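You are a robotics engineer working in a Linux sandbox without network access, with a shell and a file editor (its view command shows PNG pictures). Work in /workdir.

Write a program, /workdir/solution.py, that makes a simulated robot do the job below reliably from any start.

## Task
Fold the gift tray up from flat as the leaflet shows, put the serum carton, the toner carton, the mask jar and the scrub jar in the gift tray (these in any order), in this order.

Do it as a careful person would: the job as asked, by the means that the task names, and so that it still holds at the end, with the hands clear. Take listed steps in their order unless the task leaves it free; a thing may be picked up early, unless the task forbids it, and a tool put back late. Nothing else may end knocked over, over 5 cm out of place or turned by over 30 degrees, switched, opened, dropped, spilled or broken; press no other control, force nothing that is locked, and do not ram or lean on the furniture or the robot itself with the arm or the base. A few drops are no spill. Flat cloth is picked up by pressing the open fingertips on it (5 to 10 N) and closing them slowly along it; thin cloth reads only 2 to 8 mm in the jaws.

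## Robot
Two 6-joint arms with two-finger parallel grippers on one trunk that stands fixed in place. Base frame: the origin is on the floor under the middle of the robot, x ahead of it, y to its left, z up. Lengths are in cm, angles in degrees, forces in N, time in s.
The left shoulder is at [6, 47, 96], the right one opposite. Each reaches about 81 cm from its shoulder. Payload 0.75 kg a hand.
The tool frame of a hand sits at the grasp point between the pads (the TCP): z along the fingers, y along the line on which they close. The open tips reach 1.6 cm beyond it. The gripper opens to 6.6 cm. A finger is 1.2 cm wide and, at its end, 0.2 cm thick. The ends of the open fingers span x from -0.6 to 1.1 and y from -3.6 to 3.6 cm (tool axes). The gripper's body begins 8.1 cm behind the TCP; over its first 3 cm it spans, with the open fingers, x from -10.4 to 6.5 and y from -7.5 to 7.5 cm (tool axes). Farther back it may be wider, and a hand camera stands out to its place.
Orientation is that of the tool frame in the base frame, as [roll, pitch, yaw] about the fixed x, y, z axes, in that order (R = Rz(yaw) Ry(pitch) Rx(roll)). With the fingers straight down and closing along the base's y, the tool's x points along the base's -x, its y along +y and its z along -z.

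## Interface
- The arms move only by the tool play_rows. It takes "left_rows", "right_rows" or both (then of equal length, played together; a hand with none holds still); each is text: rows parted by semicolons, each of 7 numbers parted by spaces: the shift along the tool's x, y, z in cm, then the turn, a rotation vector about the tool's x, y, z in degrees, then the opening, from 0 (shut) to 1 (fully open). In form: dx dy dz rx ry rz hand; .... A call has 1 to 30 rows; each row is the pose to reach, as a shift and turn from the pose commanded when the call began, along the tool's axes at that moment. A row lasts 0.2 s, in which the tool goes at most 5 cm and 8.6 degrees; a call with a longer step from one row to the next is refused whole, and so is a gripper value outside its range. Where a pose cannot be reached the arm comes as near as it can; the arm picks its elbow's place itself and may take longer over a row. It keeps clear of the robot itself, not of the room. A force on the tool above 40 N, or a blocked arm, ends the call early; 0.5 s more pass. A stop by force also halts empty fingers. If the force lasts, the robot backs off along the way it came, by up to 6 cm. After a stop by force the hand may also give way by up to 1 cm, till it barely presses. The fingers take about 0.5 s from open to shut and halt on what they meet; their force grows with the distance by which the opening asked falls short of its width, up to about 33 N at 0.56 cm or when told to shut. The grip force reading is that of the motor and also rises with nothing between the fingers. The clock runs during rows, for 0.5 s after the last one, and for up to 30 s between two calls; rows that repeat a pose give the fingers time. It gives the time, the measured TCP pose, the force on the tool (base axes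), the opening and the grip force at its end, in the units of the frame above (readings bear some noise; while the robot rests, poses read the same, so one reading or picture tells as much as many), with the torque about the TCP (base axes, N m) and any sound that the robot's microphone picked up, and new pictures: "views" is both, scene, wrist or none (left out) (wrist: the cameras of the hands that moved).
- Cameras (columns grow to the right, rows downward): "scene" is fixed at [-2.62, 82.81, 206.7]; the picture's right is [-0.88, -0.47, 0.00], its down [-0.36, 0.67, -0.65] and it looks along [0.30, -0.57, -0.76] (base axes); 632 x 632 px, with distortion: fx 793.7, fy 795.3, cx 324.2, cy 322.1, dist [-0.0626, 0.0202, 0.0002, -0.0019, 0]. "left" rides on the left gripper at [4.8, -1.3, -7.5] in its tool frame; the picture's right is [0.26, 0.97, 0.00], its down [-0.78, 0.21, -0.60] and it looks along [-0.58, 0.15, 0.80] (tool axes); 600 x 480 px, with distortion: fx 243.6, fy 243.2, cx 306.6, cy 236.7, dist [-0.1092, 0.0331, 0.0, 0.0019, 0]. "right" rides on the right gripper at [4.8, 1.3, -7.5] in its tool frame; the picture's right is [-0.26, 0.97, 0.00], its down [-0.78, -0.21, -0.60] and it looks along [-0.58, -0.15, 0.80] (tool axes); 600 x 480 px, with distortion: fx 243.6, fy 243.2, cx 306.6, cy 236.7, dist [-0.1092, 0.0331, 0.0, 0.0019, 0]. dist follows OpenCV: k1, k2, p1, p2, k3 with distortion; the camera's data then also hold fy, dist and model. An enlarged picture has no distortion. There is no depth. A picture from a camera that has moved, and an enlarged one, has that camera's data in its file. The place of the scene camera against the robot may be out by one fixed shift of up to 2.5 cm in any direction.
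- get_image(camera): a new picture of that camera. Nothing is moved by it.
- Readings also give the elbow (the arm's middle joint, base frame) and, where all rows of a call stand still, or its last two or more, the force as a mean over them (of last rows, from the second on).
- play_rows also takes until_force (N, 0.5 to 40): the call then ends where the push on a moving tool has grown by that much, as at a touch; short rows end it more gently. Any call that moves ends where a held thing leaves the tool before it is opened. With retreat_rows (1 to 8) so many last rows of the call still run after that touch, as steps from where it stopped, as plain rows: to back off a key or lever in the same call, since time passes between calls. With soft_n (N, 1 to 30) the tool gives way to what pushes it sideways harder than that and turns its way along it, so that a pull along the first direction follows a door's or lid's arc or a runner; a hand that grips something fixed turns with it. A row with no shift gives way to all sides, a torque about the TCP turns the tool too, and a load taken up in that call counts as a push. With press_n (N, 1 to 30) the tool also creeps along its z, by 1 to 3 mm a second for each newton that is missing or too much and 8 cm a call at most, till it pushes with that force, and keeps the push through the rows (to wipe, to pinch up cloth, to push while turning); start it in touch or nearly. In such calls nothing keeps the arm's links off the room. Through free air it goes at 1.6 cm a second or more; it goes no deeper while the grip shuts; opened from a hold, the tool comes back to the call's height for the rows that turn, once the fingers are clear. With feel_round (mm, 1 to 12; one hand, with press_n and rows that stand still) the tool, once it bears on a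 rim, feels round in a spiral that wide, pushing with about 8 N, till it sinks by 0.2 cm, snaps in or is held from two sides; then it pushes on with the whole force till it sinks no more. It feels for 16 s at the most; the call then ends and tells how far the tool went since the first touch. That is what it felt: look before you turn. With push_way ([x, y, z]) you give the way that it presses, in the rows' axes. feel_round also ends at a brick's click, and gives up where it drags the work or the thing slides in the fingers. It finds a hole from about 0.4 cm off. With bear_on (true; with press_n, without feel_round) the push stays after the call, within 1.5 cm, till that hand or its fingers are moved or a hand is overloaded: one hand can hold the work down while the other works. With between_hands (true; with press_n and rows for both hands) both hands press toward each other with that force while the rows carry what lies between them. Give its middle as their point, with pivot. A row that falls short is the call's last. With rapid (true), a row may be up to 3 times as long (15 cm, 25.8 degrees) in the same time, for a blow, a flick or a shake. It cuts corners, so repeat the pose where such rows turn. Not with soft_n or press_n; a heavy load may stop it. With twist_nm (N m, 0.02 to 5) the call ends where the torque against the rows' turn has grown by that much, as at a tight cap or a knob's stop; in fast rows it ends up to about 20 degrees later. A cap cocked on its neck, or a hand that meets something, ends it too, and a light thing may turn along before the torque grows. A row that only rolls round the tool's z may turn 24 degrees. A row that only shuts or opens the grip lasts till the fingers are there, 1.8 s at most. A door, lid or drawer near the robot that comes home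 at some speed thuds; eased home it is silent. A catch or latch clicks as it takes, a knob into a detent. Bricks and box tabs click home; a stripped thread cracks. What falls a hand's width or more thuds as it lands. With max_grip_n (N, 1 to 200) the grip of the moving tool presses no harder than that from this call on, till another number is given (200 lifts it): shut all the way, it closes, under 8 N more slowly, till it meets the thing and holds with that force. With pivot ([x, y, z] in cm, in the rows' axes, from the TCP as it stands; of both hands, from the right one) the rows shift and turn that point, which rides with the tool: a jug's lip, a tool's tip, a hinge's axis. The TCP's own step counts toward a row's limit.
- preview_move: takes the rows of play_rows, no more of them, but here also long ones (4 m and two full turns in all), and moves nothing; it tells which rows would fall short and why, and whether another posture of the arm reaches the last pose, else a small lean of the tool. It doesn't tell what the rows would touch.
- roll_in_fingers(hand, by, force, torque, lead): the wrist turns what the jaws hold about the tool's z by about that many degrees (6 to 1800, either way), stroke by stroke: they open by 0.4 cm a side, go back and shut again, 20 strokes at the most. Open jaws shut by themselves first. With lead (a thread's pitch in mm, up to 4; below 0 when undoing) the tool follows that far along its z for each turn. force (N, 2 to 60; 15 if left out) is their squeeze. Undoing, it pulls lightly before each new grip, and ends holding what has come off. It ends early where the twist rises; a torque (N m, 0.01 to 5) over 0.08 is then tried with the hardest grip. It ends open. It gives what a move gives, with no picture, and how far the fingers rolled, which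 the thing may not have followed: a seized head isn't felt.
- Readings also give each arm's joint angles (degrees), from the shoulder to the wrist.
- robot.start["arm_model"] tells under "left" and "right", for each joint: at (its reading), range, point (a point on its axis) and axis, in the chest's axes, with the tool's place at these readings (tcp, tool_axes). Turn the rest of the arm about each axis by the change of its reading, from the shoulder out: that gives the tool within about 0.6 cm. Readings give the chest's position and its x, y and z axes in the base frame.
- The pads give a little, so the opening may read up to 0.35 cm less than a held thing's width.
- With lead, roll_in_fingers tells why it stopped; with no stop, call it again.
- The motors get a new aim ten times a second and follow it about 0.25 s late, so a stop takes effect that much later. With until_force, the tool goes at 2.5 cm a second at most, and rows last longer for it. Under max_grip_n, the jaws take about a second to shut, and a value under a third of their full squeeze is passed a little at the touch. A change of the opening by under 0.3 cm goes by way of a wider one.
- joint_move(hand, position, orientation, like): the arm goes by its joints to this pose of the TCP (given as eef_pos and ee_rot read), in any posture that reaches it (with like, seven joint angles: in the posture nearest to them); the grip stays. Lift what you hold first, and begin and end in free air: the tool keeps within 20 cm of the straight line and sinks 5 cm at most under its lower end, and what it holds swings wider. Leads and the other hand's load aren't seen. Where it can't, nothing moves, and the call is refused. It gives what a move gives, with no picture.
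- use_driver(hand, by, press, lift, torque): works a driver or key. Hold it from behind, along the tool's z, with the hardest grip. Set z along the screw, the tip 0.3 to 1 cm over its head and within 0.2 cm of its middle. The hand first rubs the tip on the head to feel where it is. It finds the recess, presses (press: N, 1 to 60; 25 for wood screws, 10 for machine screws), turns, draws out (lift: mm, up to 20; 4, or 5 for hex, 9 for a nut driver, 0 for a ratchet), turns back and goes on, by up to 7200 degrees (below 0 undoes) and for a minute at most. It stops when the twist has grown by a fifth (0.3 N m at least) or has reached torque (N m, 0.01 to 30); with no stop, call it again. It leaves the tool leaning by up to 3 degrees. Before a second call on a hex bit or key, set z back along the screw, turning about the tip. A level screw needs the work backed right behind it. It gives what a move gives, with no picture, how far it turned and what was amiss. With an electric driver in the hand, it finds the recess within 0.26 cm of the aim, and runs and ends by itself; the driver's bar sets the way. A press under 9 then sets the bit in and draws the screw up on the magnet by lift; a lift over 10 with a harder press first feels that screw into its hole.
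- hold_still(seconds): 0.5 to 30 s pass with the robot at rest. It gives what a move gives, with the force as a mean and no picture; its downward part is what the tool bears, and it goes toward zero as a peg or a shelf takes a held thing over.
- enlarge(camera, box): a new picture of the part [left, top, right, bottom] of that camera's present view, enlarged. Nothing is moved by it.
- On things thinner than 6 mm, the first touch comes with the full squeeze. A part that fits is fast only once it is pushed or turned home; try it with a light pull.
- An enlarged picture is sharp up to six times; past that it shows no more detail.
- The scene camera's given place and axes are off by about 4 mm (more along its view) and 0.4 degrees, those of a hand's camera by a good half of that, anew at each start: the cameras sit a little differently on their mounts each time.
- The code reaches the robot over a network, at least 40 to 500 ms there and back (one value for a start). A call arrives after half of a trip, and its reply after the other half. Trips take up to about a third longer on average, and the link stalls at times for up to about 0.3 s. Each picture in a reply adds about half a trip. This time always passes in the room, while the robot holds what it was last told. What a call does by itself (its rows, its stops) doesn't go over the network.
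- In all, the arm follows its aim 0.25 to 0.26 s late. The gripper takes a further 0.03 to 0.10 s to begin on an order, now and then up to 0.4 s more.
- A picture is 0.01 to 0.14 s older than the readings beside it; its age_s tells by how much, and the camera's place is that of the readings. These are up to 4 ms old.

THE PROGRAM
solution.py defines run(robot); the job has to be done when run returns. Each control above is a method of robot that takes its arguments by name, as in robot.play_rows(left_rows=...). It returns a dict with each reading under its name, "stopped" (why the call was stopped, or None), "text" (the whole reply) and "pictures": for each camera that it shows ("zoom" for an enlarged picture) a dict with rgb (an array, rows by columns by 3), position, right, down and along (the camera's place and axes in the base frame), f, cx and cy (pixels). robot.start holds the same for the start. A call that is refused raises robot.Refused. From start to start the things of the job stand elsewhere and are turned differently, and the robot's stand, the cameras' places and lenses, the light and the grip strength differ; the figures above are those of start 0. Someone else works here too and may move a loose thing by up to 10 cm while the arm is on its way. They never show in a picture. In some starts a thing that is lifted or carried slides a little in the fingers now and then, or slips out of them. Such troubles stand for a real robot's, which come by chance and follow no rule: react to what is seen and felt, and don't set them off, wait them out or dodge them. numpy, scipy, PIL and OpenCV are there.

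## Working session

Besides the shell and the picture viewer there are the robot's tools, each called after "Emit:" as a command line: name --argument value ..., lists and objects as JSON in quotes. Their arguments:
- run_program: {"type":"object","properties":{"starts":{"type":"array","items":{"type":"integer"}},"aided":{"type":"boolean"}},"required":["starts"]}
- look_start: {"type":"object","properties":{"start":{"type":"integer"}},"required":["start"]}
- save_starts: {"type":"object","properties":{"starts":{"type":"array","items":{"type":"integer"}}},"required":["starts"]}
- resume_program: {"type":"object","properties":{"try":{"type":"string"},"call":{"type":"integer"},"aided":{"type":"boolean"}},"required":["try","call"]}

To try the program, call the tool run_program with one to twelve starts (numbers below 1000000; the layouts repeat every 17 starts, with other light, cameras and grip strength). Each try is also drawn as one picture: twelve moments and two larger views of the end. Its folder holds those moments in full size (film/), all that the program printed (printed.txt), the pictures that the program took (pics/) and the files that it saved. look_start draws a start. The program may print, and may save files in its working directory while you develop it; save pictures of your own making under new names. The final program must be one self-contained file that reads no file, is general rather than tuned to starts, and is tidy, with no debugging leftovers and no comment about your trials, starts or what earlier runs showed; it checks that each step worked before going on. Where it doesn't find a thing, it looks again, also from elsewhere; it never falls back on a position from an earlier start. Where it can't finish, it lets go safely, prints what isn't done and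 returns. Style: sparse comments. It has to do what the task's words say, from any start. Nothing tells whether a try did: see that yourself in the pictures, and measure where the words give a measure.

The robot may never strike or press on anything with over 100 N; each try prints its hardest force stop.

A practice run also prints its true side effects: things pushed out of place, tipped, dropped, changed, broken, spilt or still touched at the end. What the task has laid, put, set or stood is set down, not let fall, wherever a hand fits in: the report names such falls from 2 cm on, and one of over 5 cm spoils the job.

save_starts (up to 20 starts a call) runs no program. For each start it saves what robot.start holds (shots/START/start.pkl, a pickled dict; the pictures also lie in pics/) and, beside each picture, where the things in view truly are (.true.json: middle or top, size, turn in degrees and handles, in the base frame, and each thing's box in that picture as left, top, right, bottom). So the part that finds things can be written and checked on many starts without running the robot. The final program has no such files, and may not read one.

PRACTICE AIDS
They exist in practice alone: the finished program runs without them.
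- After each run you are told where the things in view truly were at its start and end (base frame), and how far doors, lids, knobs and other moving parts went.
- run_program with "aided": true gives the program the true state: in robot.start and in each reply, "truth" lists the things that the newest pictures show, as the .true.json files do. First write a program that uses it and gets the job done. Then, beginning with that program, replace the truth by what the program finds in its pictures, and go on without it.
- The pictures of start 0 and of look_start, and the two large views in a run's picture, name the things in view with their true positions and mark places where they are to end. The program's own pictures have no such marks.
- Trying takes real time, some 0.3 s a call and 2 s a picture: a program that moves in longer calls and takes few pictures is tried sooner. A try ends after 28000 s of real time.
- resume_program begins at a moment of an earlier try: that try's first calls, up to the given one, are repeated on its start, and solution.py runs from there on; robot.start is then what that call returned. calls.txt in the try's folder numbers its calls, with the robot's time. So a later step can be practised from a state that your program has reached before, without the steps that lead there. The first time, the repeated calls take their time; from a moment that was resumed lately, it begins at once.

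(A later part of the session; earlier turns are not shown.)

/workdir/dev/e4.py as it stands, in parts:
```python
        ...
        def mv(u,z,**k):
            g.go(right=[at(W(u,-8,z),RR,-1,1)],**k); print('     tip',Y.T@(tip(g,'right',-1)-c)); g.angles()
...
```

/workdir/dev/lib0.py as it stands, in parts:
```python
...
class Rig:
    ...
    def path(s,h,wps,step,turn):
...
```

```bash
cd /workdir; d=$(ls -d runs/* | tail -1); head -c 1700 $d/printed.txt; ./mont 300 6 $d/pics/*zoom.png
```

```text
[1] t=2.1 sync l p[44.5  17.95 88.96] err[-0.36  0.55 -0.84] rot[ 0.88  1.11 -0.19] F[-4.8, 2.9, -0.6] w6.59
[2] t=4.1 sync r p[35.11 -6.76 89.38] err[-0.17  0.01 -0.42] rot[-0.61  0.49  0.8 ] F[0.3, 0.8, 2.9] w6.62
[3] t=5.8  l p[44.38 14.53 77.55] err[-0.54  0.88 -0.85] rot[1.08 1.12 0.11] F[-5.3, 4.4, 1.0] w0.0
STOP stopped in row 5 (left hand): the force on the tool passed its limit at 49 N (the readings are from after the stop); the commanded pose is now the measured one
[4] t=7.5  l p[44.51 14.28 76.73] err[-0.41  0.63  2.83] rot[0.99 0.82 0.01] F[1.7, -0.7, 0.5] w0.0
[5] t=9.0  r p[33.32 -5.93 84.43] err[ 1.37 -0.85  2.17] rot[-1.06 18.08  0.19] F[2.2, 4.3, 0.2] w6.62
    right hand out of reach, approached as far as the arm can: row 4 (row 4: joint 6 at its end (1 is at the shoulder); short by 0.4 cm and 2.0 degrees)
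     tip [-14.17  -8.92   6.7 ]
    ANG bw=0 fw=0 lbe=0 lfe=0 liw=-0 low=0 lwt=-0 rfe=-0 row=0 [45.2, 3.4, 74.9] -89.0 0
[6] t=10.1  r p[33.4  -5.84 84.29] err[ 1.45 -0.76  6.73] rot[-0.7  17.59  0.55] F[-0.6, -0.1, 2.3] w6.62
    right hand out of reach, approached as far as the arm can: row 2 (row 2: joint 6 at its end (1 is at the shoulder); short by 1.1 cm and 1.0 degrees)
     tip [-14.06  -8.82   6.54]
    ANG bw=0 fw=0 lbe=0 lfe=0 liw=-0 low=0 lwt=-0 rfe=-0 row=0 [45.2, 3.4, 74.9] -89.0 0
[7] t=11.8  r p[34.55 -5.95 83.22] err[ 0.6  -0.9   5.66] rot[-1.57 17.86  0.92] F[-3.4, -5.3, 1.2] w6.62
     tip [-12.93  -9.01   5.48]
    ANG bw=0 fw=0 lbe=0 lfe=0 liw=-0 low=0 lwt=-0 rfe=-0 row=0 [45.2, 3.4, 74.9] -89.0 0
[9] t=13.4  r p[35.98 -5.99 82.75] err[ 0.53 -0.97  5.19] rot[-1.48 17.87  0.93] F[-3.3, -5.7, 1.1] w6.62
     tip [-11.5   -9.07   5.0
```

View /tmp/m.png

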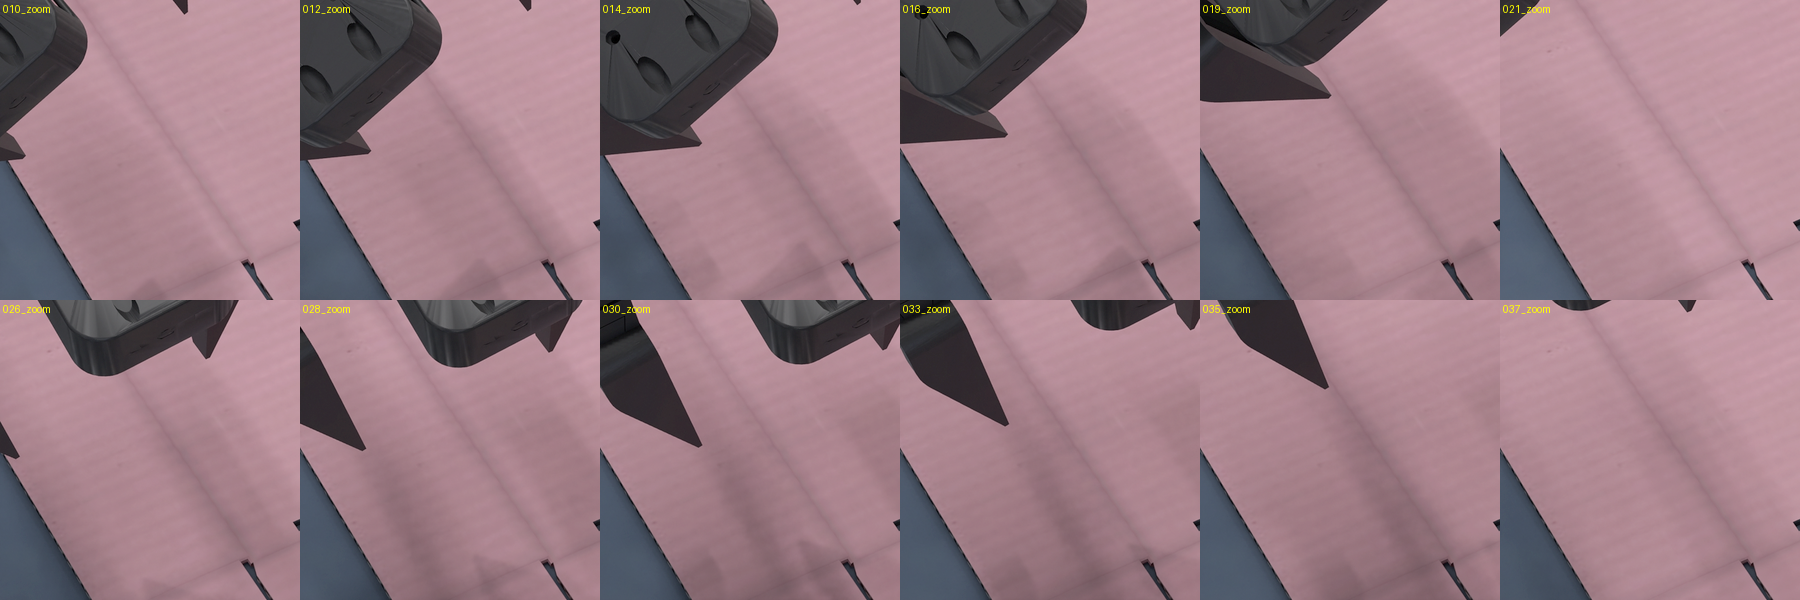

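```bash
cd /workdir; cat > dev/kin.py <<'E'
import numpy as np, pickle
from scipy.spatial.transform import Rotation as Rot
np.set_printoptions(precision=2, suppress=True, linewidth=200)
HANDS = ('left', 'right')
JOINTS = [0, 1, 3, 4, 5, 6]
DOWN = np.diag([-1.0, 1.0, -1.0])


def turn(axis, deg):
    x, y, z = np.asarray(axis, float) / np.linalg.norm(axis)
    K = np.array([[0, -z, y], [z, 0, -x], [-y, x, 0]])
    a = np.radians(deg)
    return np.eye(3) + np.sin(a) * K + (1 - np.cos(a)) * K @ K


def Rx(deg): return turn([1, 0, 0], deg)
def Ry(deg): return turn([0, 1, 0], deg)
def Rz(deg): return turn([0, 0, 1], deg)
def rotvec(R): return Rot.from_matrix(R).as_rotvec()


class Arm:
    def __init__(self, model, chest):
        self.at = np.array(model['at'])[JOINTS]
        self.range = np.array(model['range'])[JOINTS]
        self.axis = np.array(model['axis'])[JOINTS]
        self.axis /= np.linalg.norm(self.axis, axis=1)[:, None]
        self.point = np.array(model['point'])[JOINTS] + chest
        self.tcp = np.array(model['tcp']) + chest
        self.tool = Rot.from_matrix(np.array(model['tool_axes']).T).as_matrix()

    def chain(self, q):
        R, t, axes, points = np.eye(3), np.zeros(3), [], []
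        for a, p, d in zip(self.axis, self.point, q - self.at):
            a, p = R @ a, R @ p + t
            axes.append(a)
            points.append(p)
            Q = turn(a, d)
            R, t = Q @ R, Q @ (t - p) + p
        return R @ self.tcp + t, R @ self.tool, np.array(axes), np.array(points)

    def fk(self, q):
        return self.chain(q)[:2]

    def jac(self, q):
        x, _, axes, points = self.chain(q)
        return np.vstack([np.cross(axes, x - points).T, axes.T])

    def ik(self, p, R, q):
        q = np.array(q, float)
        scale = np.array([1, 1, 1, 20, 20, 20.0])
        for _ in range(40):
            x, M, axes, points = self.chain(q)
            e = np.r_[p - x, rotvec(R @ M.T)] * scale
            if np.abs(e).max() < 0.003:
                return q
            J = np.vstack([np.cross(axes, x - points).T, axes.T]) * scale[:, None]
            d = np.degrees(np.linalg.solve(J.T @ J + 0.05 * np.eye(6), J.T @ e))
            q += d * min(1, 25 / np.abs(d).max())
        return None
E
cat > dev/e3.py <<'E'
def run(robot):
    r=robot.start; rng=np.random.default_rng(1); L=[]
    A={h:Arm(r['arm_model'][h],np.array([0,0,96.])) for h in HANDS}
    Q={h:np.array(r[h+'_joint angles'])[JOINTS] for h in HANDS}
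    S={'left':1,'right':-1}
    for k in range(10):
        for h in HANDS:
            s=S[h]
            while True:
                p=np.array([rng.uniform(28,56),s*rng.uniform(14,34),rng.uniform(86,89)])
                R=Ry(rng.uniform(-45,15))@Rx(-s*rng.uniform(-15,45))@Rz(-s*rng.uniform(-40,100))@DOWN
                q=A[h].ik(p,R,A[h].at)
                if q is not None and q[4]>20 and abs(q[5])<160 and q[2]>20 and q[1]<62 and abs(q[3])<110: break
            q2=A[h].ik(p,R,q)
            r=robot.joint_move(hand=h,position=list(p),orientation=list(Rot.from_matrix(R).as_euler('xyz',degrees=True)),like=list(np.insert(q,2,0)))
            Q[h]=q
        Q0=dict(Q)
        for j in range(9):
            a={}
            for h in HANDS:
                q=Q0[h]+rng.choice([-1,1],6)*rng.uniform(0.5,1,6)*[2,2,2,3,3,3]
                p0,R0=A[h].fk(Q[h]); rows=[]
                for i in range(1,7):
                    p,R=A[h].fk(Q[h]+(q-Q[h])*min(1,i/(4 if j%2 else 6)))
                    rows.append(' '.join('%.3f'%x for x in [*(R0.T@(p-p0)),*np.degrees(rotvec(R0.T@R)),0.5]))
                a[h+'_rows']=';'.join(rows); Q[h]=q
            r=robot.play_rows(**a)
            if 'reach' in r['text'] or r['stopped']: print(k,j,r['text'][-200:])
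            L.append((j,dict(Q),{k:v for k,v in r.items() if k not in('pictures','truth')}))
    pickle.dump((robot.start['arm_model'],L),open('arm.pkl','wb'))
E
./mk dev/kin.py dev/e3.py
```

```text
(no output)
```

Emit:
run_program --starts '[1,7]'

```text
start 1: the program ran to its end; ended at 218 s after 110 calls; force stops 0; side effects: none; picture: runs/008_start1/film.png
truly, at the start (base frame, cm): gift tray middle [45.1, 3.4, 74.9], turned -89.0 degrees; serum carton middle [58.5, 36.5, 76.5], turned -46.0 degrees; gift tray inside top [45.5, 3.4, 75.1], turned -89.0 degrees; toner carton middle [59.5, -27.9, 76.5], turned -76.0 degrees; mask jar middle [46.7, 41.1, 76.4], turned -160.0 degrees; scrub jar middle [34.1, -22.1, 76.8], turned 171.0 degrees; gift tray left inner wall middle [44.7, 24.3, 74.9], turned to -0.0 degrees (shut 90.0, open 0.0); gift tray left wall top middle [44.8, 21.5, 74.9], turned to -0.0 degrees (shut 90.0, open 0.0); gift tray left outer wall middle [44.8, 18.6, 74.9], turned to 0.0 degrees (shut 90.0, open 0.0); gift tray left front ear middle [35.2, 18.7, 74.9], turned to 0.0 degrees (shut 90.0, open 0.0); gift tray left back ear middle [54.4, 19.0, 74.9], turned to 0.0 degrees (shut 90.0, open 0.0); gift tray right front ear middle [35.8, -12.2, 74.9], turned to 0.0 degrees (shut 90.0, open 0.0); gift tray front wall middle [35.4, 3.2, 74.9], turned to 0.0 degrees (shut 90.0, open 0.0); blue work board middle [47.1, 3.5, 74.4], turned -89.0 degrees; gift tray right outer wall middle [45.3, -11.7, 74.9], turned to 0.0 degrees (shut 90.0, open 0.0); gift tray back wall middle [54.8, 3.6, 74.9], turned to -0.0 degrees (shut 90.0, open 0.0)
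truly, at the end (base frame, cm): gift tray middle [45.1, 3.4, 74.9], turned -89.0 degrees; serum carton middle [58.5, 36.5, 76.5], turned -46.0 degrees; gift tray inside top [45.5, 3.4, 75.1], turned -89.0 degrees; toner carton middle [59.5, -27.9, 76.5], turned -76.0 degrees; mask jar middle [46.7, 41.1, 76.4], turned -160.0 degrees; scrub jar middle [34.1, -22.1, 76.8], turned 171.0 degrees; gift tray left front ear middle [35.2, 18.7, 74.9], turned to 0.0 degrees (shut 90.0, open 0.0); gift tray front wall middle [35.4, 3.2, 74.9], turned to 0.0 degrees (shut 90.0, open 0.0); pink face cloth middle [38.7, -44.6, 76.0]; gift tray right inner wall middle [45.5, -17.4, 74.9], turned to 0.0 degrees (shut 90.0, open 0.0); gift tray left outer wall middle [44.8, 18.6, 74.9], turned to 0.0 degrees (shut 90.0, open 0.0); gift tray left wall top middle [44.8, 21.5, 74.9], turned to -0.0 degrees (shut 90.0, open 0.0); gift tray right wall top middle [45.4, -14.6, 74.9], turned to 0.0 degrees (shut 90.0, open 0.0); gift tray left inner wall middle [44.7, 24.3, 74.9], turned to -0.0 degrees (shut 90.0, open 0.0); gift tray right front ear middle [35.8, -12.2, 74.9], turned to 0.0 degrees (shut 90.0, open 0.0); blue work board middle [47.1, 3.5, 74.4], turned -89.0 degrees
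truly, parts that move: gift tray left inner wall turns from 90 (shut) to 0 (open) degrees: -0 at the start, -0 to -0 on the way, -0 at the end; gift tray left wall top turns from 90 (shut) to 0 (open) degrees: -0 at the start, -0 to -0 on the way, -0 at the end; gift tray left outer wall turns from 90 (shut) to 0 (open) degrees: 0 at the start, 0 to 0 on the way, 0 at the end; gift tray left front ear turns from 90 (shut) to 0 (open) degrees: 0 at the start, 0 to 0 on the way, 0 at the end; gift tray left back ear turns from 90 (shut) to 0 (open) degrees: 0 at the start, 0 to 0 on the way, 0 at the end; gift tray right front ear turns from 90 (shut) to 0 (open) degrees: 0 at the start, 0 to 0 on the way, 0 at the end; gift tray front wall turns from 90 (shut) to 0 (open) degrees: 0 at the start, 0 to 0 on the way, 0 at the end; gift tray right outer wall turns from 90 (shut) to 0 (open) degrees: 0 at the start, 0 to 0 on the way, 0 at the end

start 7: the program ran to its end; ended at 217 s after 110 calls; force stops 0; side effects: none; picture: runs/008_start7/film.png
truly, at the start (base frame, cm): gift tray middle [38.6, -2.1, 74.9], turned -90.0 degrees; serum carton middle [33.0, 35.6, 76.3], turned 27.0 degrees; gift tray inside top [39.0, -2.1, 75.1], turned -90.0 degrees; toner carton middle [47.7, -38.5, 76.5], turned -43.0 degrees; mask jar middle [48.2, 32.8, 76.8], turned -82.0 degrees; scrub jar middle [52.5, -24.9, 76.8], turned -165.0 degrees; gift tray right outer wall middle [38.7, -17.2, 74.9], turned to 0.0 degrees (shut 90.0, open 0.0); gift tray right wall top middle [38.7, -20.1, 74.9], turned to -0.0 degrees (shut 90.0, open 0.0); gift tray right inner wall middle [38.8, -22.9, 74.9], turned to 0.0 degrees (shut 90.0, open 0.0); gift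 tray right front ear middle [29.1, -17.6, 74.9], turned to 0.0 degrees (shut 90.0, open 0.0); gift tray right back ear middle [48.3, -17.4, 74.9], turned to 0.0 degrees (shut 90.0, open 0.0); gift tray left front ear middle [28.9, 13.3, 74.9], turned to 0.0 degrees (shut 90.0, open 0.0); gift tray left outer wall middle [38.5, 13.1, 74.9], turned to 0.0 degrees (shut 90.0, open 0.0); gift tray left wall top middle [38.4, 16.0, 74.9], turned to -0.0 degrees (shut 90.0, open 0.0); blue work board middle [40.6, -2.1, 74.4], turned -90.0 degrees; gift tray left inner wall middle [38.4, 18.8, 74.9], turned to -0.0 degrees (shut 90.0, open 0.0)
truly, at the end (base frame, cm): gift tray middle [38.6, -2.1, 74.9], turned -90.0 degrees; serum carton middle [33.0, 35.6, 76.3], turned 27.0 degrees; gift tray inside top [39.0, -2.1, 75.1], turned -90.0 degrees; toner carton middle [47.7, -38.5, 76.5], turned -43.0 degrees; mask jar middle [48.2, 32.8, 76.8], turned -82.0 degrees; scrub jar middle [52.5, -24.9, 76.8], turned -165.0 degrees; gift tray left front ear middle [28.9, 13.3, 74.9], turned to 0.0 degrees (shut 90.0, open 0.0); gift tray right inner wall middle [38.8, -22.9, 74.9], turned to 0.0 degrees (shut 90.0, open 0.0); gift tray left outer wall middle [38.5, 13.1, 74.9], turned to 0.0 degrees (shut 90.0, open 0.0); gift tray left wall top middle [38.4, 16.0, 74.9], turned to -0.0 degrees (shut 90.0, open 0.0); gift tray left inner wall middle [38.4, 18.8, 74.9], turned to -0.0 degrees (shut 90.0, open 0.0); gift tray right wall top middle [38.7, -20.1, 74.9], turned to -0.0 degrees (shut 90.0, open 0.0); gift tray right outer wall middle [38.7, -17.2, 74.9], turned to 0.0 degrees (shut 90.0, open 0.0); gift tray right back ear middle [48.3, -17.4, 74.9], turned to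 0.0 degrees (shut 90.0, open 0.0); gift tray left back ear middle [48.1, 13.4, 74.9], turned to 0.0 degrees (shut 90.0, open 0.0); gift tray right front ear middle [29.1, -17.6, 74.9], turned to 0.0 degrees (shut 90.0, open 0.0)
truly, parts that move: gift tray right outer wall turns from 90 (shut) to 0 (open) degrees: 0 at the start, 0 to 0 on the way, 0 at the end; gift tray right wall top turns from 90 (shut) to 0 (open) degrees: -0 at the start, -0 to -0 on the way, -0 at the end; gift tray right inner wall turns from 90 (shut) to 0 (open) degrees: 0 at the start, 0 to 0 on the way, 0 at the end; gift tray right front ear turns from 90 (shut) to 0 (open) degrees: 0 at the start, 0 to 0 on the way, 0 at the end; gift tray right back ear turns from 90 (shut) to 0 (open) degrees: 0 at the start, 0 to 0 on the way, 0 at the end; gift tray left front ear turns from 90 (shut) to 0 (open) degrees: 0 at the start, 0 to 0 on the way, 0 at the end; gift tray left outer wall turns from 90 (shut) to 0 (open) degrees: 0 at the start, 0 to 0 on the way, 0 at the end; gift tray left wall top turns from 90 (shut) to 0 (open) degrees: -0 at the start, -0 to -0 on the way, -0 at the end
```

```bash
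cd /workdir; cat > /tmp/a.py <<'E'
import sys,glob; sys.path.insert(0,'dev')
from kin import *
for f in sorted(glob.glob('runs/008*/arm.pkl')):
  M,L=pickle.load(open(f,'rb'))
  for h in HANDS:
    A=Arm(M[h],np.array([0,0,96.]))
    q=np.array([np.array(r[h+'_joint angles'])[JOINTS] for j,Q,r in L]); c=np.array([Q[h] for j,Q,r in L]); js=np.array([j for j,Q,r in L])
    d=c-q; mv=np.r_[np.zeros((1,6)),np.diff(q,axis=0)]; mv[js==0]=0
    G=[]
    for x in q:
        t,R,ax,pt=A.chain(x); P=[pt[2],pt[4],t]
        g=lambda k,p:np.cross(p-pt[k],[0,0,-1])@ax[k]/50
        G.append([[g(k,P[0])*(k<2),g(k,P[1])*(k<3),g(k,t)] for k in range(6)])
    G=np.array(G)
    print(f,h)
    for k in range(6):
        s=''
        for sg in(1,-1):
            m=mv[:,k]*sg>0.7
            X=np.c_[np.ones(m.sum()),G[m,k,2]]
            w=np.linalg.lstsq(X,d[m,k],rcond=None)[0]
            s+=f' | n={m.sum()} mean {d[m,k].mean():.2f} sd {d[m,k].std():.2f} fit {w} res {np.std(d[m,k]-X@w):.2f}'
        print(k,s)
    if h=='right' and '1/' in f:
        for b in range(10):
            sl=slice(b*9,b*9+9); print(q[b*9+1],G[b*9+1,1],*[np.array([np.mean(d[sl,k][mv[sl,k]*sg>.7]) for sg in(1,-1)]) for k in (1,2,3,4)])
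E
python3 /tmp/a.py 2>/dev/null
```

```text
runs/008_start1/arm.pkl left
0  | n=22 mean 0.26 sd 0.13 fit [0.26 0.  ] res 0.13 | n=22 mean -0.29 sd 0.12 fit [-0.29  0.  ] res 0.12
1  | n=24 mean -0.34 sd 0.15 fit [-0.01 -0.41] res 0.14 | n=23 mean -1.43 sd 0.35 fit [ 0.47 -2.4 ] res 0.19
2  | n=23 mean -0.09 sd 0.24 fit [-0.07 -0.04] res 0.24 | n=22 mean -0.84 sd 0.19 fit [-0.6  -0.47] res 0.19
3  | n=29 mean 0.18 sd 0.33 fit [ 0.15 -1.33] res 0.29 | n=30 mean -0.14 sd 0.33 fit [-0.14 -0.63] res 0.33
4  | n=24 mean 0.10 sd 0.23 fit [ 0.05 -0.95] res 0.21 | n=24 mean -0.09 sd 0.23 fit [-0.14 -0.9 ] res 0.21
5  | n=24 mean 0.27 sd 0.36 fit [    0.3 -1941.9] res 0.34 | n=21 mean -0.24 sd 0.29 fit [ -0.24 173.49] res 0.29
runs/008_start1/arm.pkl right
0  | n=18 mean 0.23 sd 0.15 fit [0.23 0.  ] res 0.15 | n=19 mean -0.24 sd 0.10 fit [-0.24  0.  ] res 0.10
1  | n=22 mean -0.29 sd 0.20 fit [ 0.31 -0.71] res 0.16 | n=19 mean -1.62 sd 0.38 fit [-0.01 -1.89] res 0.22
2  | n=21 mean -0.01 sd 0.19 fit [-0.42  0.77] res 0.18 | n=22 mean -0.97 sd 0.18 fit [-1.31  0.6 ] res 0.17
3  | n=25 mean 0.09 sd 0.32 fit [ 0.05 -1.18] res 0.30 | n=28 mean -0.12 sd 0.26 fit [-0.16 -1.21] res 0.23
4  | n=29 mean 0.10 sd 0.22 fit [ 0.09 -1.44] res 0.18 | n=29 mean -0.11 sd 0.23 fit [-0.09 -1.54] res 0.19
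5  | n=25 mean 0.31 sd 0.33 fit [    0.28 -3229.8 ] res 0.31 | n=20 mean -0.19 sd 0.24 fit [  -0.19 -217.45] res 0.24
[ 39.2   8.1 126.  -22.   44.4  42.2] [0.2  0.63 0.66] [-0.19 -1.28] [-0.09 -0.86] [ 0.12 -0.1 ] [-0.06 -0.18]
[ 18.1  38.5  77.9  34.   51.6 -48.2] [0.47 1.   1.11] [-0.39 -2.09] [ 0.12 -0.98] [ 0.29 -0.05] [ 0.11 -0.03]
[ 23.8  39.   79.5  43.2  62.8 -54. ] [0.47 1.   1.03] [-0.47 -2.14] [ 0.3  -0.89] [0.65 0.06] [ 0.04 -0.25]
[ 28.3  19.4 104.5  -6.8  75.3 -50.3] [0.31 0.81 0.68] [-0.26 -1.65] [-0.22 -1.17] [ 0.1  -0.28] [0.38 0.13]
[ 17.9   5.8 128.   51.6  23.1 -95. ] [0.18 0.61 0.81] [-0.11 -1.2 ] [-0.15 -1.08] [-0.3   0.21] [ 0.01 -0.04]
[23.6 25.1 96.1 15.6 65.9 37.1] [0.36 0.88 0.83] [-0.08 -1.81] [-0.1  -1.03] [ 0.1  -0.11] [ 0.27 -0.19]
[ 61.6   9.5 121.8 -27.7  45.2  77.3] [0.22 0.67 0.71] [-0.16 -1.18] [-0.11 -1.18] [ 0.07 -0.38] [0.06 0.02]
[ 56.8   7.8 124.8 -23.7  27.2   0.7] [0.2  0.64 0.79] [-0.4 -1.2] [ 0.19 -0.89] [-0.31 -0.25] [-0.05 -0.48]
[33.1 23.6 94.6  5.2 47.3 33.1] [0.35 0.88 0.98] [-0.62 -1.94] [-0.07 -0.81] [ 0.12 -0.2 ] [ 0.11 -0.37]
[ 20.9  17.3 108.2   9.9  57.5 -68.1] [0.29 0.78 0.76] [-0.18 -1.56] [-0.02 -0.91] [ 0.36 -0.11] [ 0.21 -0.03]
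runs/008_start7/arm.pkl left
0  | n=22 mean 0.25 sd 0.11 fit [0.25 0.  ] res 0.11 | n=23 mean -0.25 sd 0.10 fit [-0.25  0.  ] res 0.10
1  | n=24 mean -0.29 sd 0.15 fit [ 0.28 -0.72] res 0.12 | n=21 mean -1.43 sd 0.30 fit [ 0.42 -2.32] res 0.13
2  | n=23 mean -0.07 sd 0.15 fit [ 0.13 -0.4 ] res 0.15 | n=22 mean -0.92 sd 0.15 fit [-0.82 -0.2 ] res 0.15
3  | n=26 mean 0.22 sd 0.33 fit [ 0.2  -1.51] res 0.27 | n=29 mean -0.02 sd 0.31 fit [-0.02 -1.29] res 0.28
4  | n=26 mean 0.12 sd 0.24 fit [ 0.03 -1.52] res 0.18 | n=23 mean -0.02 sd 0.18 fit [-0.05 -0.74] res 0.17
5  | n=23 mean 0.26 sd 0.30 fit [  0.26 187.18] res 0.30 | n=22 mean -0.27 sd 0.32 fit [  -0.26 2003.91] res 0.30
runs/008_start7/arm.pkl right
0  | n=16 mean 0.27 sd 0.11 fit [0.27 0.  ] res 0.11 | n=20 mean -0.26 sd 0.10 fit [-0.26  0.  ] res 0.10
1  | n=23 mean -0.37 sd 0.15 fit [ 0.17 -0.63] res 0.11 | n=20 mean -1.61 sd 0.31 fit [-0.19 -1.67] res 0.16
2  | n=22 mean -0.11 sd 0.12 fit [-0.01 -0.18] res 0.12 | n=21 mean -1.03 sd 0.18 fit [-0.94 -0.17] res 0.18
3  | n=28 mean 0.23 sd 0.29 fit [ 0.2  -0.58] res 0.28 | n=27 mean -0.05 sd 0.31 fit [-0.08 -1.27] res 0.28
4  | n=29 mean 0.14 sd 0.19 fit [ 0.13 -0.83] res 0.18 | n=30 mean -0.07 sd 0.19 fit [-0.05 -1.05] res 0.17
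5  | n=23 mean 0.20 sd 0.34 fit [   0.18 2060.47] res 0.33 | n=23 mean -0.23 sd 0.34 fit [   -0.21 -1892.57] res 0.32
```

```bash
cd /workdir; cat > dev/rig.py <<'E'


def slack(arm, q, way):
    """Joint aim minus joint reading while the joints move in the given directions."""
    x, _, axes, points = arm.chain(q)
    g = np.einsum('ij,ij->i', np.cross(x - points, [0, 0, -1]), axes) / 50
    gw = np.cross(points[4] - points[1], [0, 0, -1]) @ axes[1] / 50
    load = 0.35 * g[1] + 0.65 * gw
    middle = np.array([0, 0.1 - 1.28 * load, -0.5, 0.04 - 1.2 * g[3], -1.2 * g[4], 0])
    half = np.array([0.22, 0.75 * load, 0.42, 0.12, 0.1, 0.22])
    return middle + half * way


class Hand:
    def __init__(self, name, start):
        self.name = name
        self.arm = Arm(start['arm_model'][name], np.array(start['chest position']))
        self.way = np.zeros(6)
        self.bias = np.zeros(6)
        self.grip = min(1.0, start[name + '_width'] / 6.6)
        self.read(start)
        self.goal = self.q.copy()
        self.cmd = self.arm.fk(self.q + slack(self.arm, self.q, self.way))

    def read(self, r):
        n = self.name
        self.p = np.array(r[n + '_eef_pos'], float)
        self.R = Rot.from_euler('xyz', r[n + '_ee_rot'], degrees=True).as_matrix()
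        self.q = np.array(r[n + '_joint angles'])[JOINTS]
        self.force = np.array(r[n + '_contact_force'], float)
        self.width = r[n + '_width']

    def plan(self, poses, step, spin):
        p, R = self.arm.fk(self.goal)
        q, grip, out = self.goal, self.grip, []
        for pose in poses:
            p2, R2, grip2 = pose[:3]
            d = rotvec(R.T @ R2)
            n = int(np.ceil(max(np.linalg.norm(p2 - p) / step, np.degrees(np.linalg.norm(d)) / spin, 1e-3, *pose[3:])))
            for f in np.arange(1, n + 1) / n:
                q = self.arm.ik(p + (p2 - p) * f, R @ Rot.from_rotvec(d * f).as_matrix(), q)
                if q is None or (q < self.arm.range[:, 0] + 2).any() or (q > self.arm.range[:, 1] - 2).any():
                    raise RuntimeError(f'the {self.name} hand cannot reach {np.round(p2, 1)} {q}')
                out.append((q, grip + (grip2 - grip) * f))
            p, R, grip = p2, R2, grip2
        return out

    def rows(self, path):
        p0, R0 = self.cmd
        rows = []
        for q, self.grip in path:
            self.way = np.clip(self.way + (q - self.goal) / 0.08, -1, 1)
            self.goal = q
            p, R = self.cmd = self.arm.fk(q + slack(self.arm, q, self.way) + self.bias)
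            rows.append(' '.join('%.3f' % x for x in [*(R0.T @ (p - p0)), *np.degrees(rotvec(R0.T @ R)), self.grip]))
        return ';'.join(rows)


class Rig:
    def __init__(self, robot):
        self.robot = robot
        self.r = robot.start
        self.hands = {h: Hand(h, robot.start) for h in HANDS}
        self.n = 0
        self.truth = {}
        self.upd(self.r)
        self.sc = robot.start['pictures'].get('scene')

    def upd(self, r):
        for t in r.get('truth') or []: self.truth[t['name']] = t

    def took(self, r):
        self.r = r
        self.n += 1
        self.upd(r)
        for hand in self.hands.values():
            hand.read(r)

    def jump(self, h, p, R, grip=None):
        hand = self.hands[h]
        q = hand.arm.ik(p, R, hand.arm.at)
        self.took(self.robot.joint_move(hand=h, position=list(map(float, p)), like=list(np.insert(q, 2, 0)),
                                        orientation=list(Rot.from_matrix(R).as_euler('xyz', degrees=True))))
        hand.cmd, hand.goal, hand.way = (np.array(p, float), R), hand.q.copy(), np.zeros(6)
        hand.bias[:] = 0

    def move(self, step=3.0, spin=7.0, tag='', views=None, extra={}, **poses):
        paths = {h: self.hands[h].plan(w, step, spin) for h, w in poses.items() if w}
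        n = max(map(len, paths.values()))
        for path in paths.values():
            path += path[-1:] * (n - len(path))
        for i in range(0, n, 30):
            rows = {h + '_rows': self.hands[h].rows(path[i:i + 30]) for h, path in paths.items()}
            if views and i + 30 >= n: rows['views'] = views
            self.took(self.robot.play_rows(**rows, **extra))
            if self.r['stopped'] or 'out of reach' in self.r['text']:
                print('STOP', self.r['stopped'], self.r['text'].split('\n')[-1])
                for h in paths:
                    hand = self.hands[h]
                    hand.goal, hand.way = hand.q.copy(), np.zeros(6)
                    hand.cmd = (hand.p, hand.R) if 'measured one' in self.r['text'] else hand.arm.fk(hand.q + slack(hand.arm, hand.q, hand.way))
                break
        for h in paths:
            hand = self.hands[h]
            print(f'[{self.n}] {tag} {h[0]} p{hand.p} e{hand.p - hand.arm.fk(hand.goal)[0]} F{hand.force} q5={hand.q[4]:.0f}', self.ang())
        for l in self.r['text'].split('\n'):
            if 'sound' in l or 'heard' in l: print('   ', l)

    def ang(self):
        if not self.truth: return ''
        T = self.truth['gift tray']
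        return ' '.join(f"{''.join(w[0] for w in n.split()[2:])}={t['now']:.0f}" for n, t in sorted(self.truth.items()) if abs(t.get('now', 0)) > 0.5) + f" T{T['centre']} {T['yaw']}"

    def zoom(self, P, half=8):
        c = self.sc
        d = np.array(P, float) - c['position']; z = d @ c['along']
        u = c['cx'] + c['f'] * (d @ c['right']) / z; v = c['cy'] + c['f'] * (d @ c['down']) / z; r = c['f'] * half / z
        r = self.robot.enlarge(camera='scene', box=[int(max(0, u - r)), int(max(0, v - r)), int(min(631, u + r)), int(min(631, v + r))])
        self.n += 1; self.upd(r)
        return r

    def pic(self, cam):
        r = self.robot.get_image(camera=cam); self.n += 1; self.upd(r)
        return r


def tipoff(side, g): return np.array([0.25, side * 3.3 * g, 1.6])
def at(P, R, side=0, g=0): return (np.array(P, float) - R @ tipoff(side, g), R, g)
E
cat > dev/e4.py <<'E'
def run(robot):
    g=Rig(robot)
    T=g.truth['gift tray']; c=np.array([*T['centre'][:2],74.8]); Y=Rz(T['yaw']+90)
    W=lambda u,v,z: c+Y@np.array([u,v,z])
    RL=Y@Rx(-20)@Rz(-90)@DOWN
    g.jump('left',W(0,14,15),RL); g.jump('right',W(-10,-14,15),Y@Rz(90)@DOWN)
    g.move(left=[at(W(0,11,2),RL)]); g.move(left=[at(W(0,11,-0.5),RL)],step=0.5)
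    for th in (40,15):
        RR=Y@Ry(-th)@Rz(90)@DOWN
        def mv(u,z,**k):
            g.move(right=[at(W(u,-10,z),RR,1,1)],tag=f'{u} {z}',**k)
        mv(-14.5,3)
        mv(-14.5,-0.3,step=0.5)
        mv(-12.5,-0.3,step=0.5); g.zoom(W(-11,-10,1),5)
        mv(-11.5,-0.3,step=0.5); g.zoom(W(-11,-10,1),5)
        mv(-11,-0.3,step=0.5); g.zoom(W(-11,-10,1),5)
        mv(-11,1,step=0.5); g.zoom(W(-11,-10,1),5)
        mv(-10,2.5,step=0.5); g.zoom(W(-11,-10,1),5)
        mv(-14.5,2,step=1); g.zoom(W(-11,-10,1),5)
E
./mk dev/kin.py dev/rig.py dev/e4.py
```

```text
(no output)
```

Emit:
run_program --starts '[1]' --aided true

```text
start 1: the program ran to its end; ended at 36 s after 32 calls; force stops 0; side effects: gift tray is still touched; picture: runs/009_start1/film.png
truly, at the start (base frame, cm): gift tray middle [45.1, 3.4, 74.9], turned -89.0 degrees; serum carton middle [58.5, 36.5, 76.5], turned -46.0 degrees; gift tray inside top [45.5, 3.4, 75.1], turned -89.0 degrees; toner carton middle [59.5, -27.9, 76.5], turned -76.0 degrees; mask jar middle [46.7, 41.1, 76.4], turned -160.0 degrees; scrub jar middle [34.1, -22.1, 76.8], turned 171.0 degrees; gift tray left inner wall middle [44.7, 24.3, 74.9], turned to -0.0 degrees (shut 90.0, open 0.0); gift tray left wall top middle [44.8, 21.5, 74.9], turned to -0.0 degrees (shut 90.0, open 0.0); gift tray left outer wall middle [44.8, 18.6, 74.9], turned to 0.0 degrees (shut 90.0, open 0.0); gift tray left front ear middle [35.2, 18.7, 74.9], turned to 0.0 degrees (shut 90.0, open 0.0); gift tray left back ear middle [54.4, 19.0, 74.9], turned to 0.0 degrees (shut 90.0, open 0.0); gift tray right front ear middle [35.8, -12.2, 74.9], turned to 0.0 degrees (shut 90.0, open 0.0); gift tray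 front wall middle [35.4, 3.2, 74.9], turned to 0.0 degrees (shut 90.0, open 0.0); blue work board middle [47.1, 3.5, 74.4], turned -89.0 degrees; gift tray right outer wall middle [45.3, -11.7, 74.9], turned to 0.0 degrees (shut 90.0, open 0.0); gift tray back wall middle [54.8, 3.6, 74.9], turned to -0.0 degrees (shut 90.0, open 0.0)
truly, at the end (base frame, cm): gift tray middle [45.9, 3.1, 74.9], turned -86.0 degrees; serum carton middle [58.5, 36.4, 76.5], turned -46.0 degrees; gift tray inside top [46.3, 3.1, 75.1], turned -86.0 degrees; toner carton middle [59.6, -28.0, 76.5], turned -76.0 degrees; mask jar middle [46.8, 41.1, 76.4], turned -159.0 degrees; scrub jar middle [34.2, -22.1, 76.8], turned 171.0 degrees; gift tray left outer wall middle [45.0, 18.2, 75.0], turned to 0.1 degrees (shut 90.0, open 0.0); gift tray left wall top middle [44.8, 21.1, 75.0], turned to -0.0 degrees (shut 90.0, open 0.0); gift tray right front ear middle [37.3, -12.9, 75.0], turned to 0.0 degrees (shut 90.0, open 0.0); gift tray left inner wall middle [44.6, 23.9, 75.0], turned to -0.0 degrees (shut 90.0, open 0.0); gift tray left back ear middle [54.5, 19.1, 75.0], turned to 0.1 degrees (shut 90.0, open 0.0); gift tray front wall middle [36.2, 2.5, 74.9], turned to 0.0 degrees (shut 90.0, open 0.0); gift tray left front ear middle [35.4, 17.9, 75.0], turned to 0.1 degrees (shut 90.0, open 0.0); blue work board middle [47.1, 3.4, 74.4], turned -89.0 degrees; gift tray back wall middle [55.6, 3.7, 75.0], turned to 0.0 degrees (shut 90.0, open 0.0); gift tray right outer wall middle [46.8, -12.0, 75.0], turned to 0.0 degrees (shut 90.0, open 0.0)
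truly, parts that move: gift tray left inner wall turns from 90 (shut) to 0 (open) degrees: -0 at the start, -0 to -0 on the way, -0 at the end; gift tray left wall top turns from 90 (shut) to 0 (open) degrees: -0 at the start, -0 to -0 on the way, -0 at the end; gift tray left outer wall turns from 90 (shut) to 0 (open) degrees: 0 at the start, 0 to 0.1 on the way, 0.1 at the end; gift tray left front ear turns from 90 (shut) to 0 (open) degrees: 0 at the start, 0 to 0.1 on the way, 0.1 at the end; gift tray left back ear turns from 90 (shut) to 0 (open) degrees: 0 at the start, 0 to 0.1 on the way, 0.1 at the end; gift tray right front ear turns from 90 (shut) to 0 (open) degrees: 0 at the start, 0 to 0 on the way, 0 at the end; gift tray front wall turns from 90 (shut) to 0 (open) degrees: 0 at the start, 0 to 0.1 on the way, 0 at the end; gift tray right outer wall turns from 90 (shut) to 0 (open) degrees: 0 at the start, 0 to 0 on the way, 0 at the end
[3]  l p[44.85 14.86 78.19] e[-0.05  0.15 -0.2 ] F[-4.2  2.6  2.4] q5=42  T[45.1, 3.4, 74.9] -89.0
[4]  l p[45.11 14.7  76.9 ] e[ 0.21 -0.01  1.01] F[-12.7  11.7  19.8] q5=40  T[45.1, 3.4, 74.9] -89.0
[5] -14.5 3 r p[32.25 -6.54 81.23] e[-0.02  0.04  0.08] F[0.5 1.9 1.8] q5=46  T[45.1, 3.4, 74.9] -89.0
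[6] -14.5 -0.3 r p[32.27 -6.51 78.26] e[0.   0.07 0.41] F[-5.5 -8.1 11.1] q5=44  T[45.1, 3.4, 74.9] -89.0
[7] -12.5 -0.3 r p[32.97 -5.69 78.26] e[-1.3   0.85  0.41] F[-5.6 -5.7  3.8] q5=43  T[45.1, 3.4, 74.9] -89.0
[9] -11.5 -0.3 r p[33.68 -5.43 78.27] e[-1.59  1.09  0.42] F[-14.5  -7.4  16.3] q5=43  T[45.1, 3.4, 74.9] -89.0
[11] -11 -0.3 r p[34.28 -5.42 78.27] e[-1.49  1.1   0.42] F[-8.3 -5.9  9.3] q5=42  T[45.1, 3.4, 74.9] -89.0
[13] -11 1 r p[35.79 -6.65 78.86] e[ 0.02 -0.13 -0.29] F[ 1.8  3.6 -4.3] q5=43  T[45.7, 3.2, 74.9] -87.0
[15] -10 2.5 r p[36.71 -6.54 80.43] e[-0.06 -0.04 -0.22] F[-0.6 -1.  -3.4] q5=44  T[45.7, 3.2, 74.9] -87.0
[17] -14.5 2 r p[32.43 -6.52 80.05] e[ 0.16  0.06 -0.1 ] F[ 1.8  5.9 -3.6] q5=45  T[45.7, 3.2, 74.9] -87.0
[19] -14.5 3 r p[33.58 -6.63 80.14] e[ 0.03 -0.08 -0.06] F[-2.8 -6.2  1.4] q5=47  T[45.7, 3.2, 74.9] -87.0
[20] -14.5 -0.3 r p[33.48 -6.57 77.27] e[-0.06 -0.02  0.37] F[-2.6 -3.4 10.6] q5=44  T[45.7, 3.2, 74.9] -87.0
[21] -12.5 -0.3 r p[34.27 -5.99 77.24] e[-1.28  0.53  0.34] F[-11.8 -10.6  11.2] q5=45  T[45.7, 3.2, 74.9] -87.0
[23] -11.5 -0.3 r p[34.99 -5.68 77.24] e[-1.55  0.82  0.34] F[-12.4  -8.9  12.4] q5=46  T[45.7, 3.2, 74.9] -87.0
[25] -11 -0.3 r p[35.52 -5.55 77.25] e[-1.52  0.94  0.35] F[-10.7  -9.3  11.2] q5=46  T[45.7, 3.2, 74.9] -87.0
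[27] -11 1 r p[37.23 -6.43 78.23] e[0.19 0.06 0.03] F[ 1.5  3.1 -4. ] q5=46  T[45.9, 3.1, 74.9] -86.0
[29] -10 2.5 r p[38.02 -6.53 79.55] e[-0.02 -0.05 -0.15] F[-1.4 -0.7 -3.7] q5=49  T[45.9, 3.1, 74.9] -86.0
[31] -14.5 2 r p[33.43 -6.71 79.17] e[-0.12 -0.16 -0.03] F[ 3.8  7.  -3.1] q5=46  T[45.9, 3.1, 74.9] -86.0
```

```bash
cd /workdir; d=$(ls -d runs/* | tail -1); ./mont 300 6 $d/pics/*zoom.png
```

```text
(no output)
```

View /tmp/m.png

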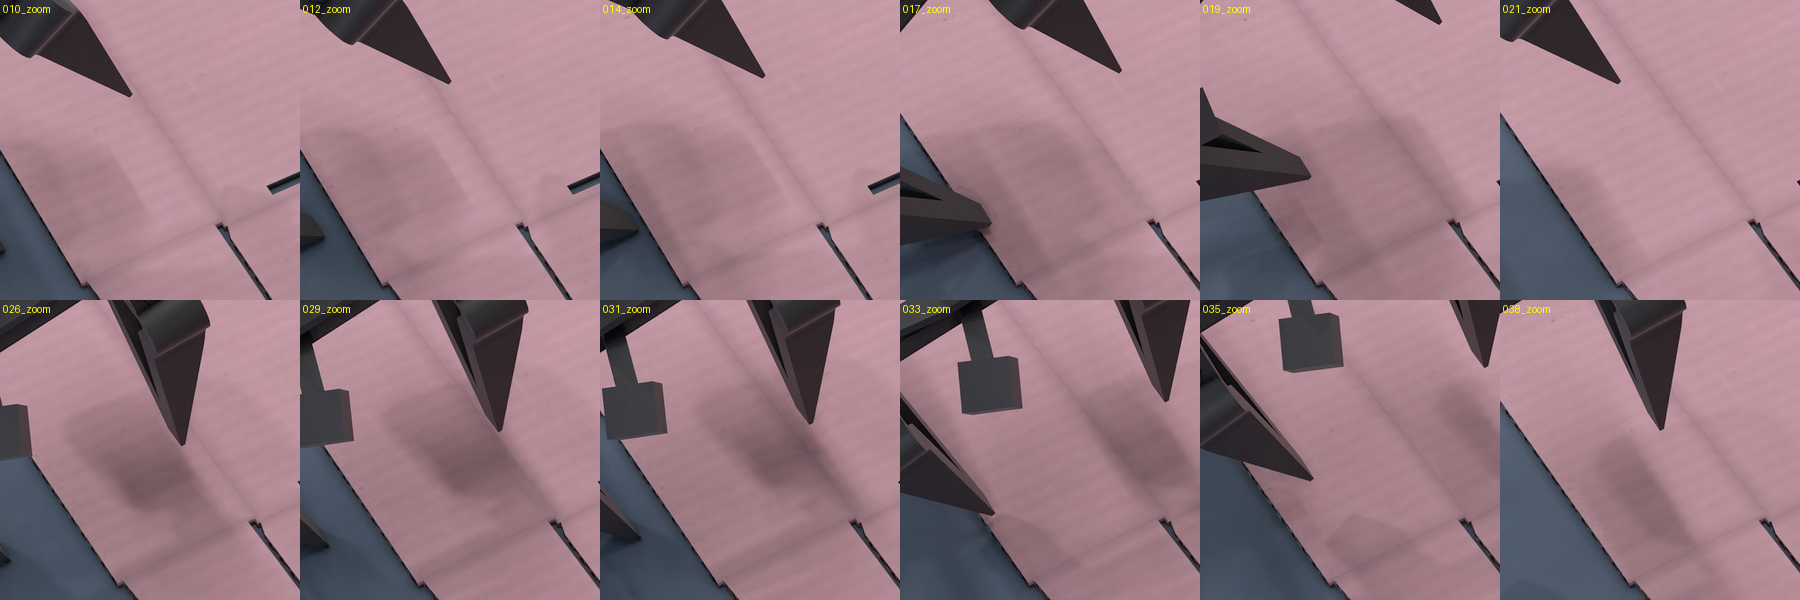

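```bash
cd /workdir; cat > dev/e4.py <<'E'
def run(robot):
    g=Rig(robot)
    T=g.truth['gift tray']; c=np.array([*T['centre'][:2],74.8]); Y=Rz(T['yaw']+90)
    W=lambda u,v,z: c+Y@np.array([u,v,z])
    RL=Y@Rx(-30)@Rz(-90)@DOWN
    RL=Y@Rx(-35)@Rz(-90)@DOWN
    g.jump('left',W(2,14,15),RL); g.jump('right',W(-14,-14,15),Y@Rz(90)@DOWN)
    g.move(left=[at(W(3,1,2),RL)]); g.move(left=[at(W(3,1,-0.5),RL)],step=0.5)
    H=g.hands['right']
    for th in (35,20):
        RR=Y@Ry(-th)@Rz(90)@DOWN
        def mv(u,z,**k):
            g.move(right=[at(W(u,-5,z),RR,1,1)],tag=f'{u} {z:.1f}',**k)
        mv(-14,3)
        mv(-14,-0.3,step=0.5)
        z0=(H.p+H.R@tipoff(1,1))[2]-74.8
        mv(-14,z0+0.5,step=0.5); mv(-14,z0,step=0.5)
        mv(-12.2,z0,step=0.5); g.zoom(W(-11,-5,1),5)
        mv(-10.7,z0,step=0.5); g.zoom(W(-11,-5,1),5)
        mv(-10.7,z0+0.5,step=0.25); g.zoom(W(-11,-5,1),5)
        mv(-10.5,z0+1.5,step=0.5); g.zoom(W(-11,-5,1),5)
        mv(-9,z0+2.5,step=0.5); g.zoom(W(-11,-5,1),5)
        mv(-14,2,step=1); g.zoom(W(-11,-5,1),5)
E
./mk dev/kin.py dev/rig.py dev/e4.py
```

```text
(no output)
```

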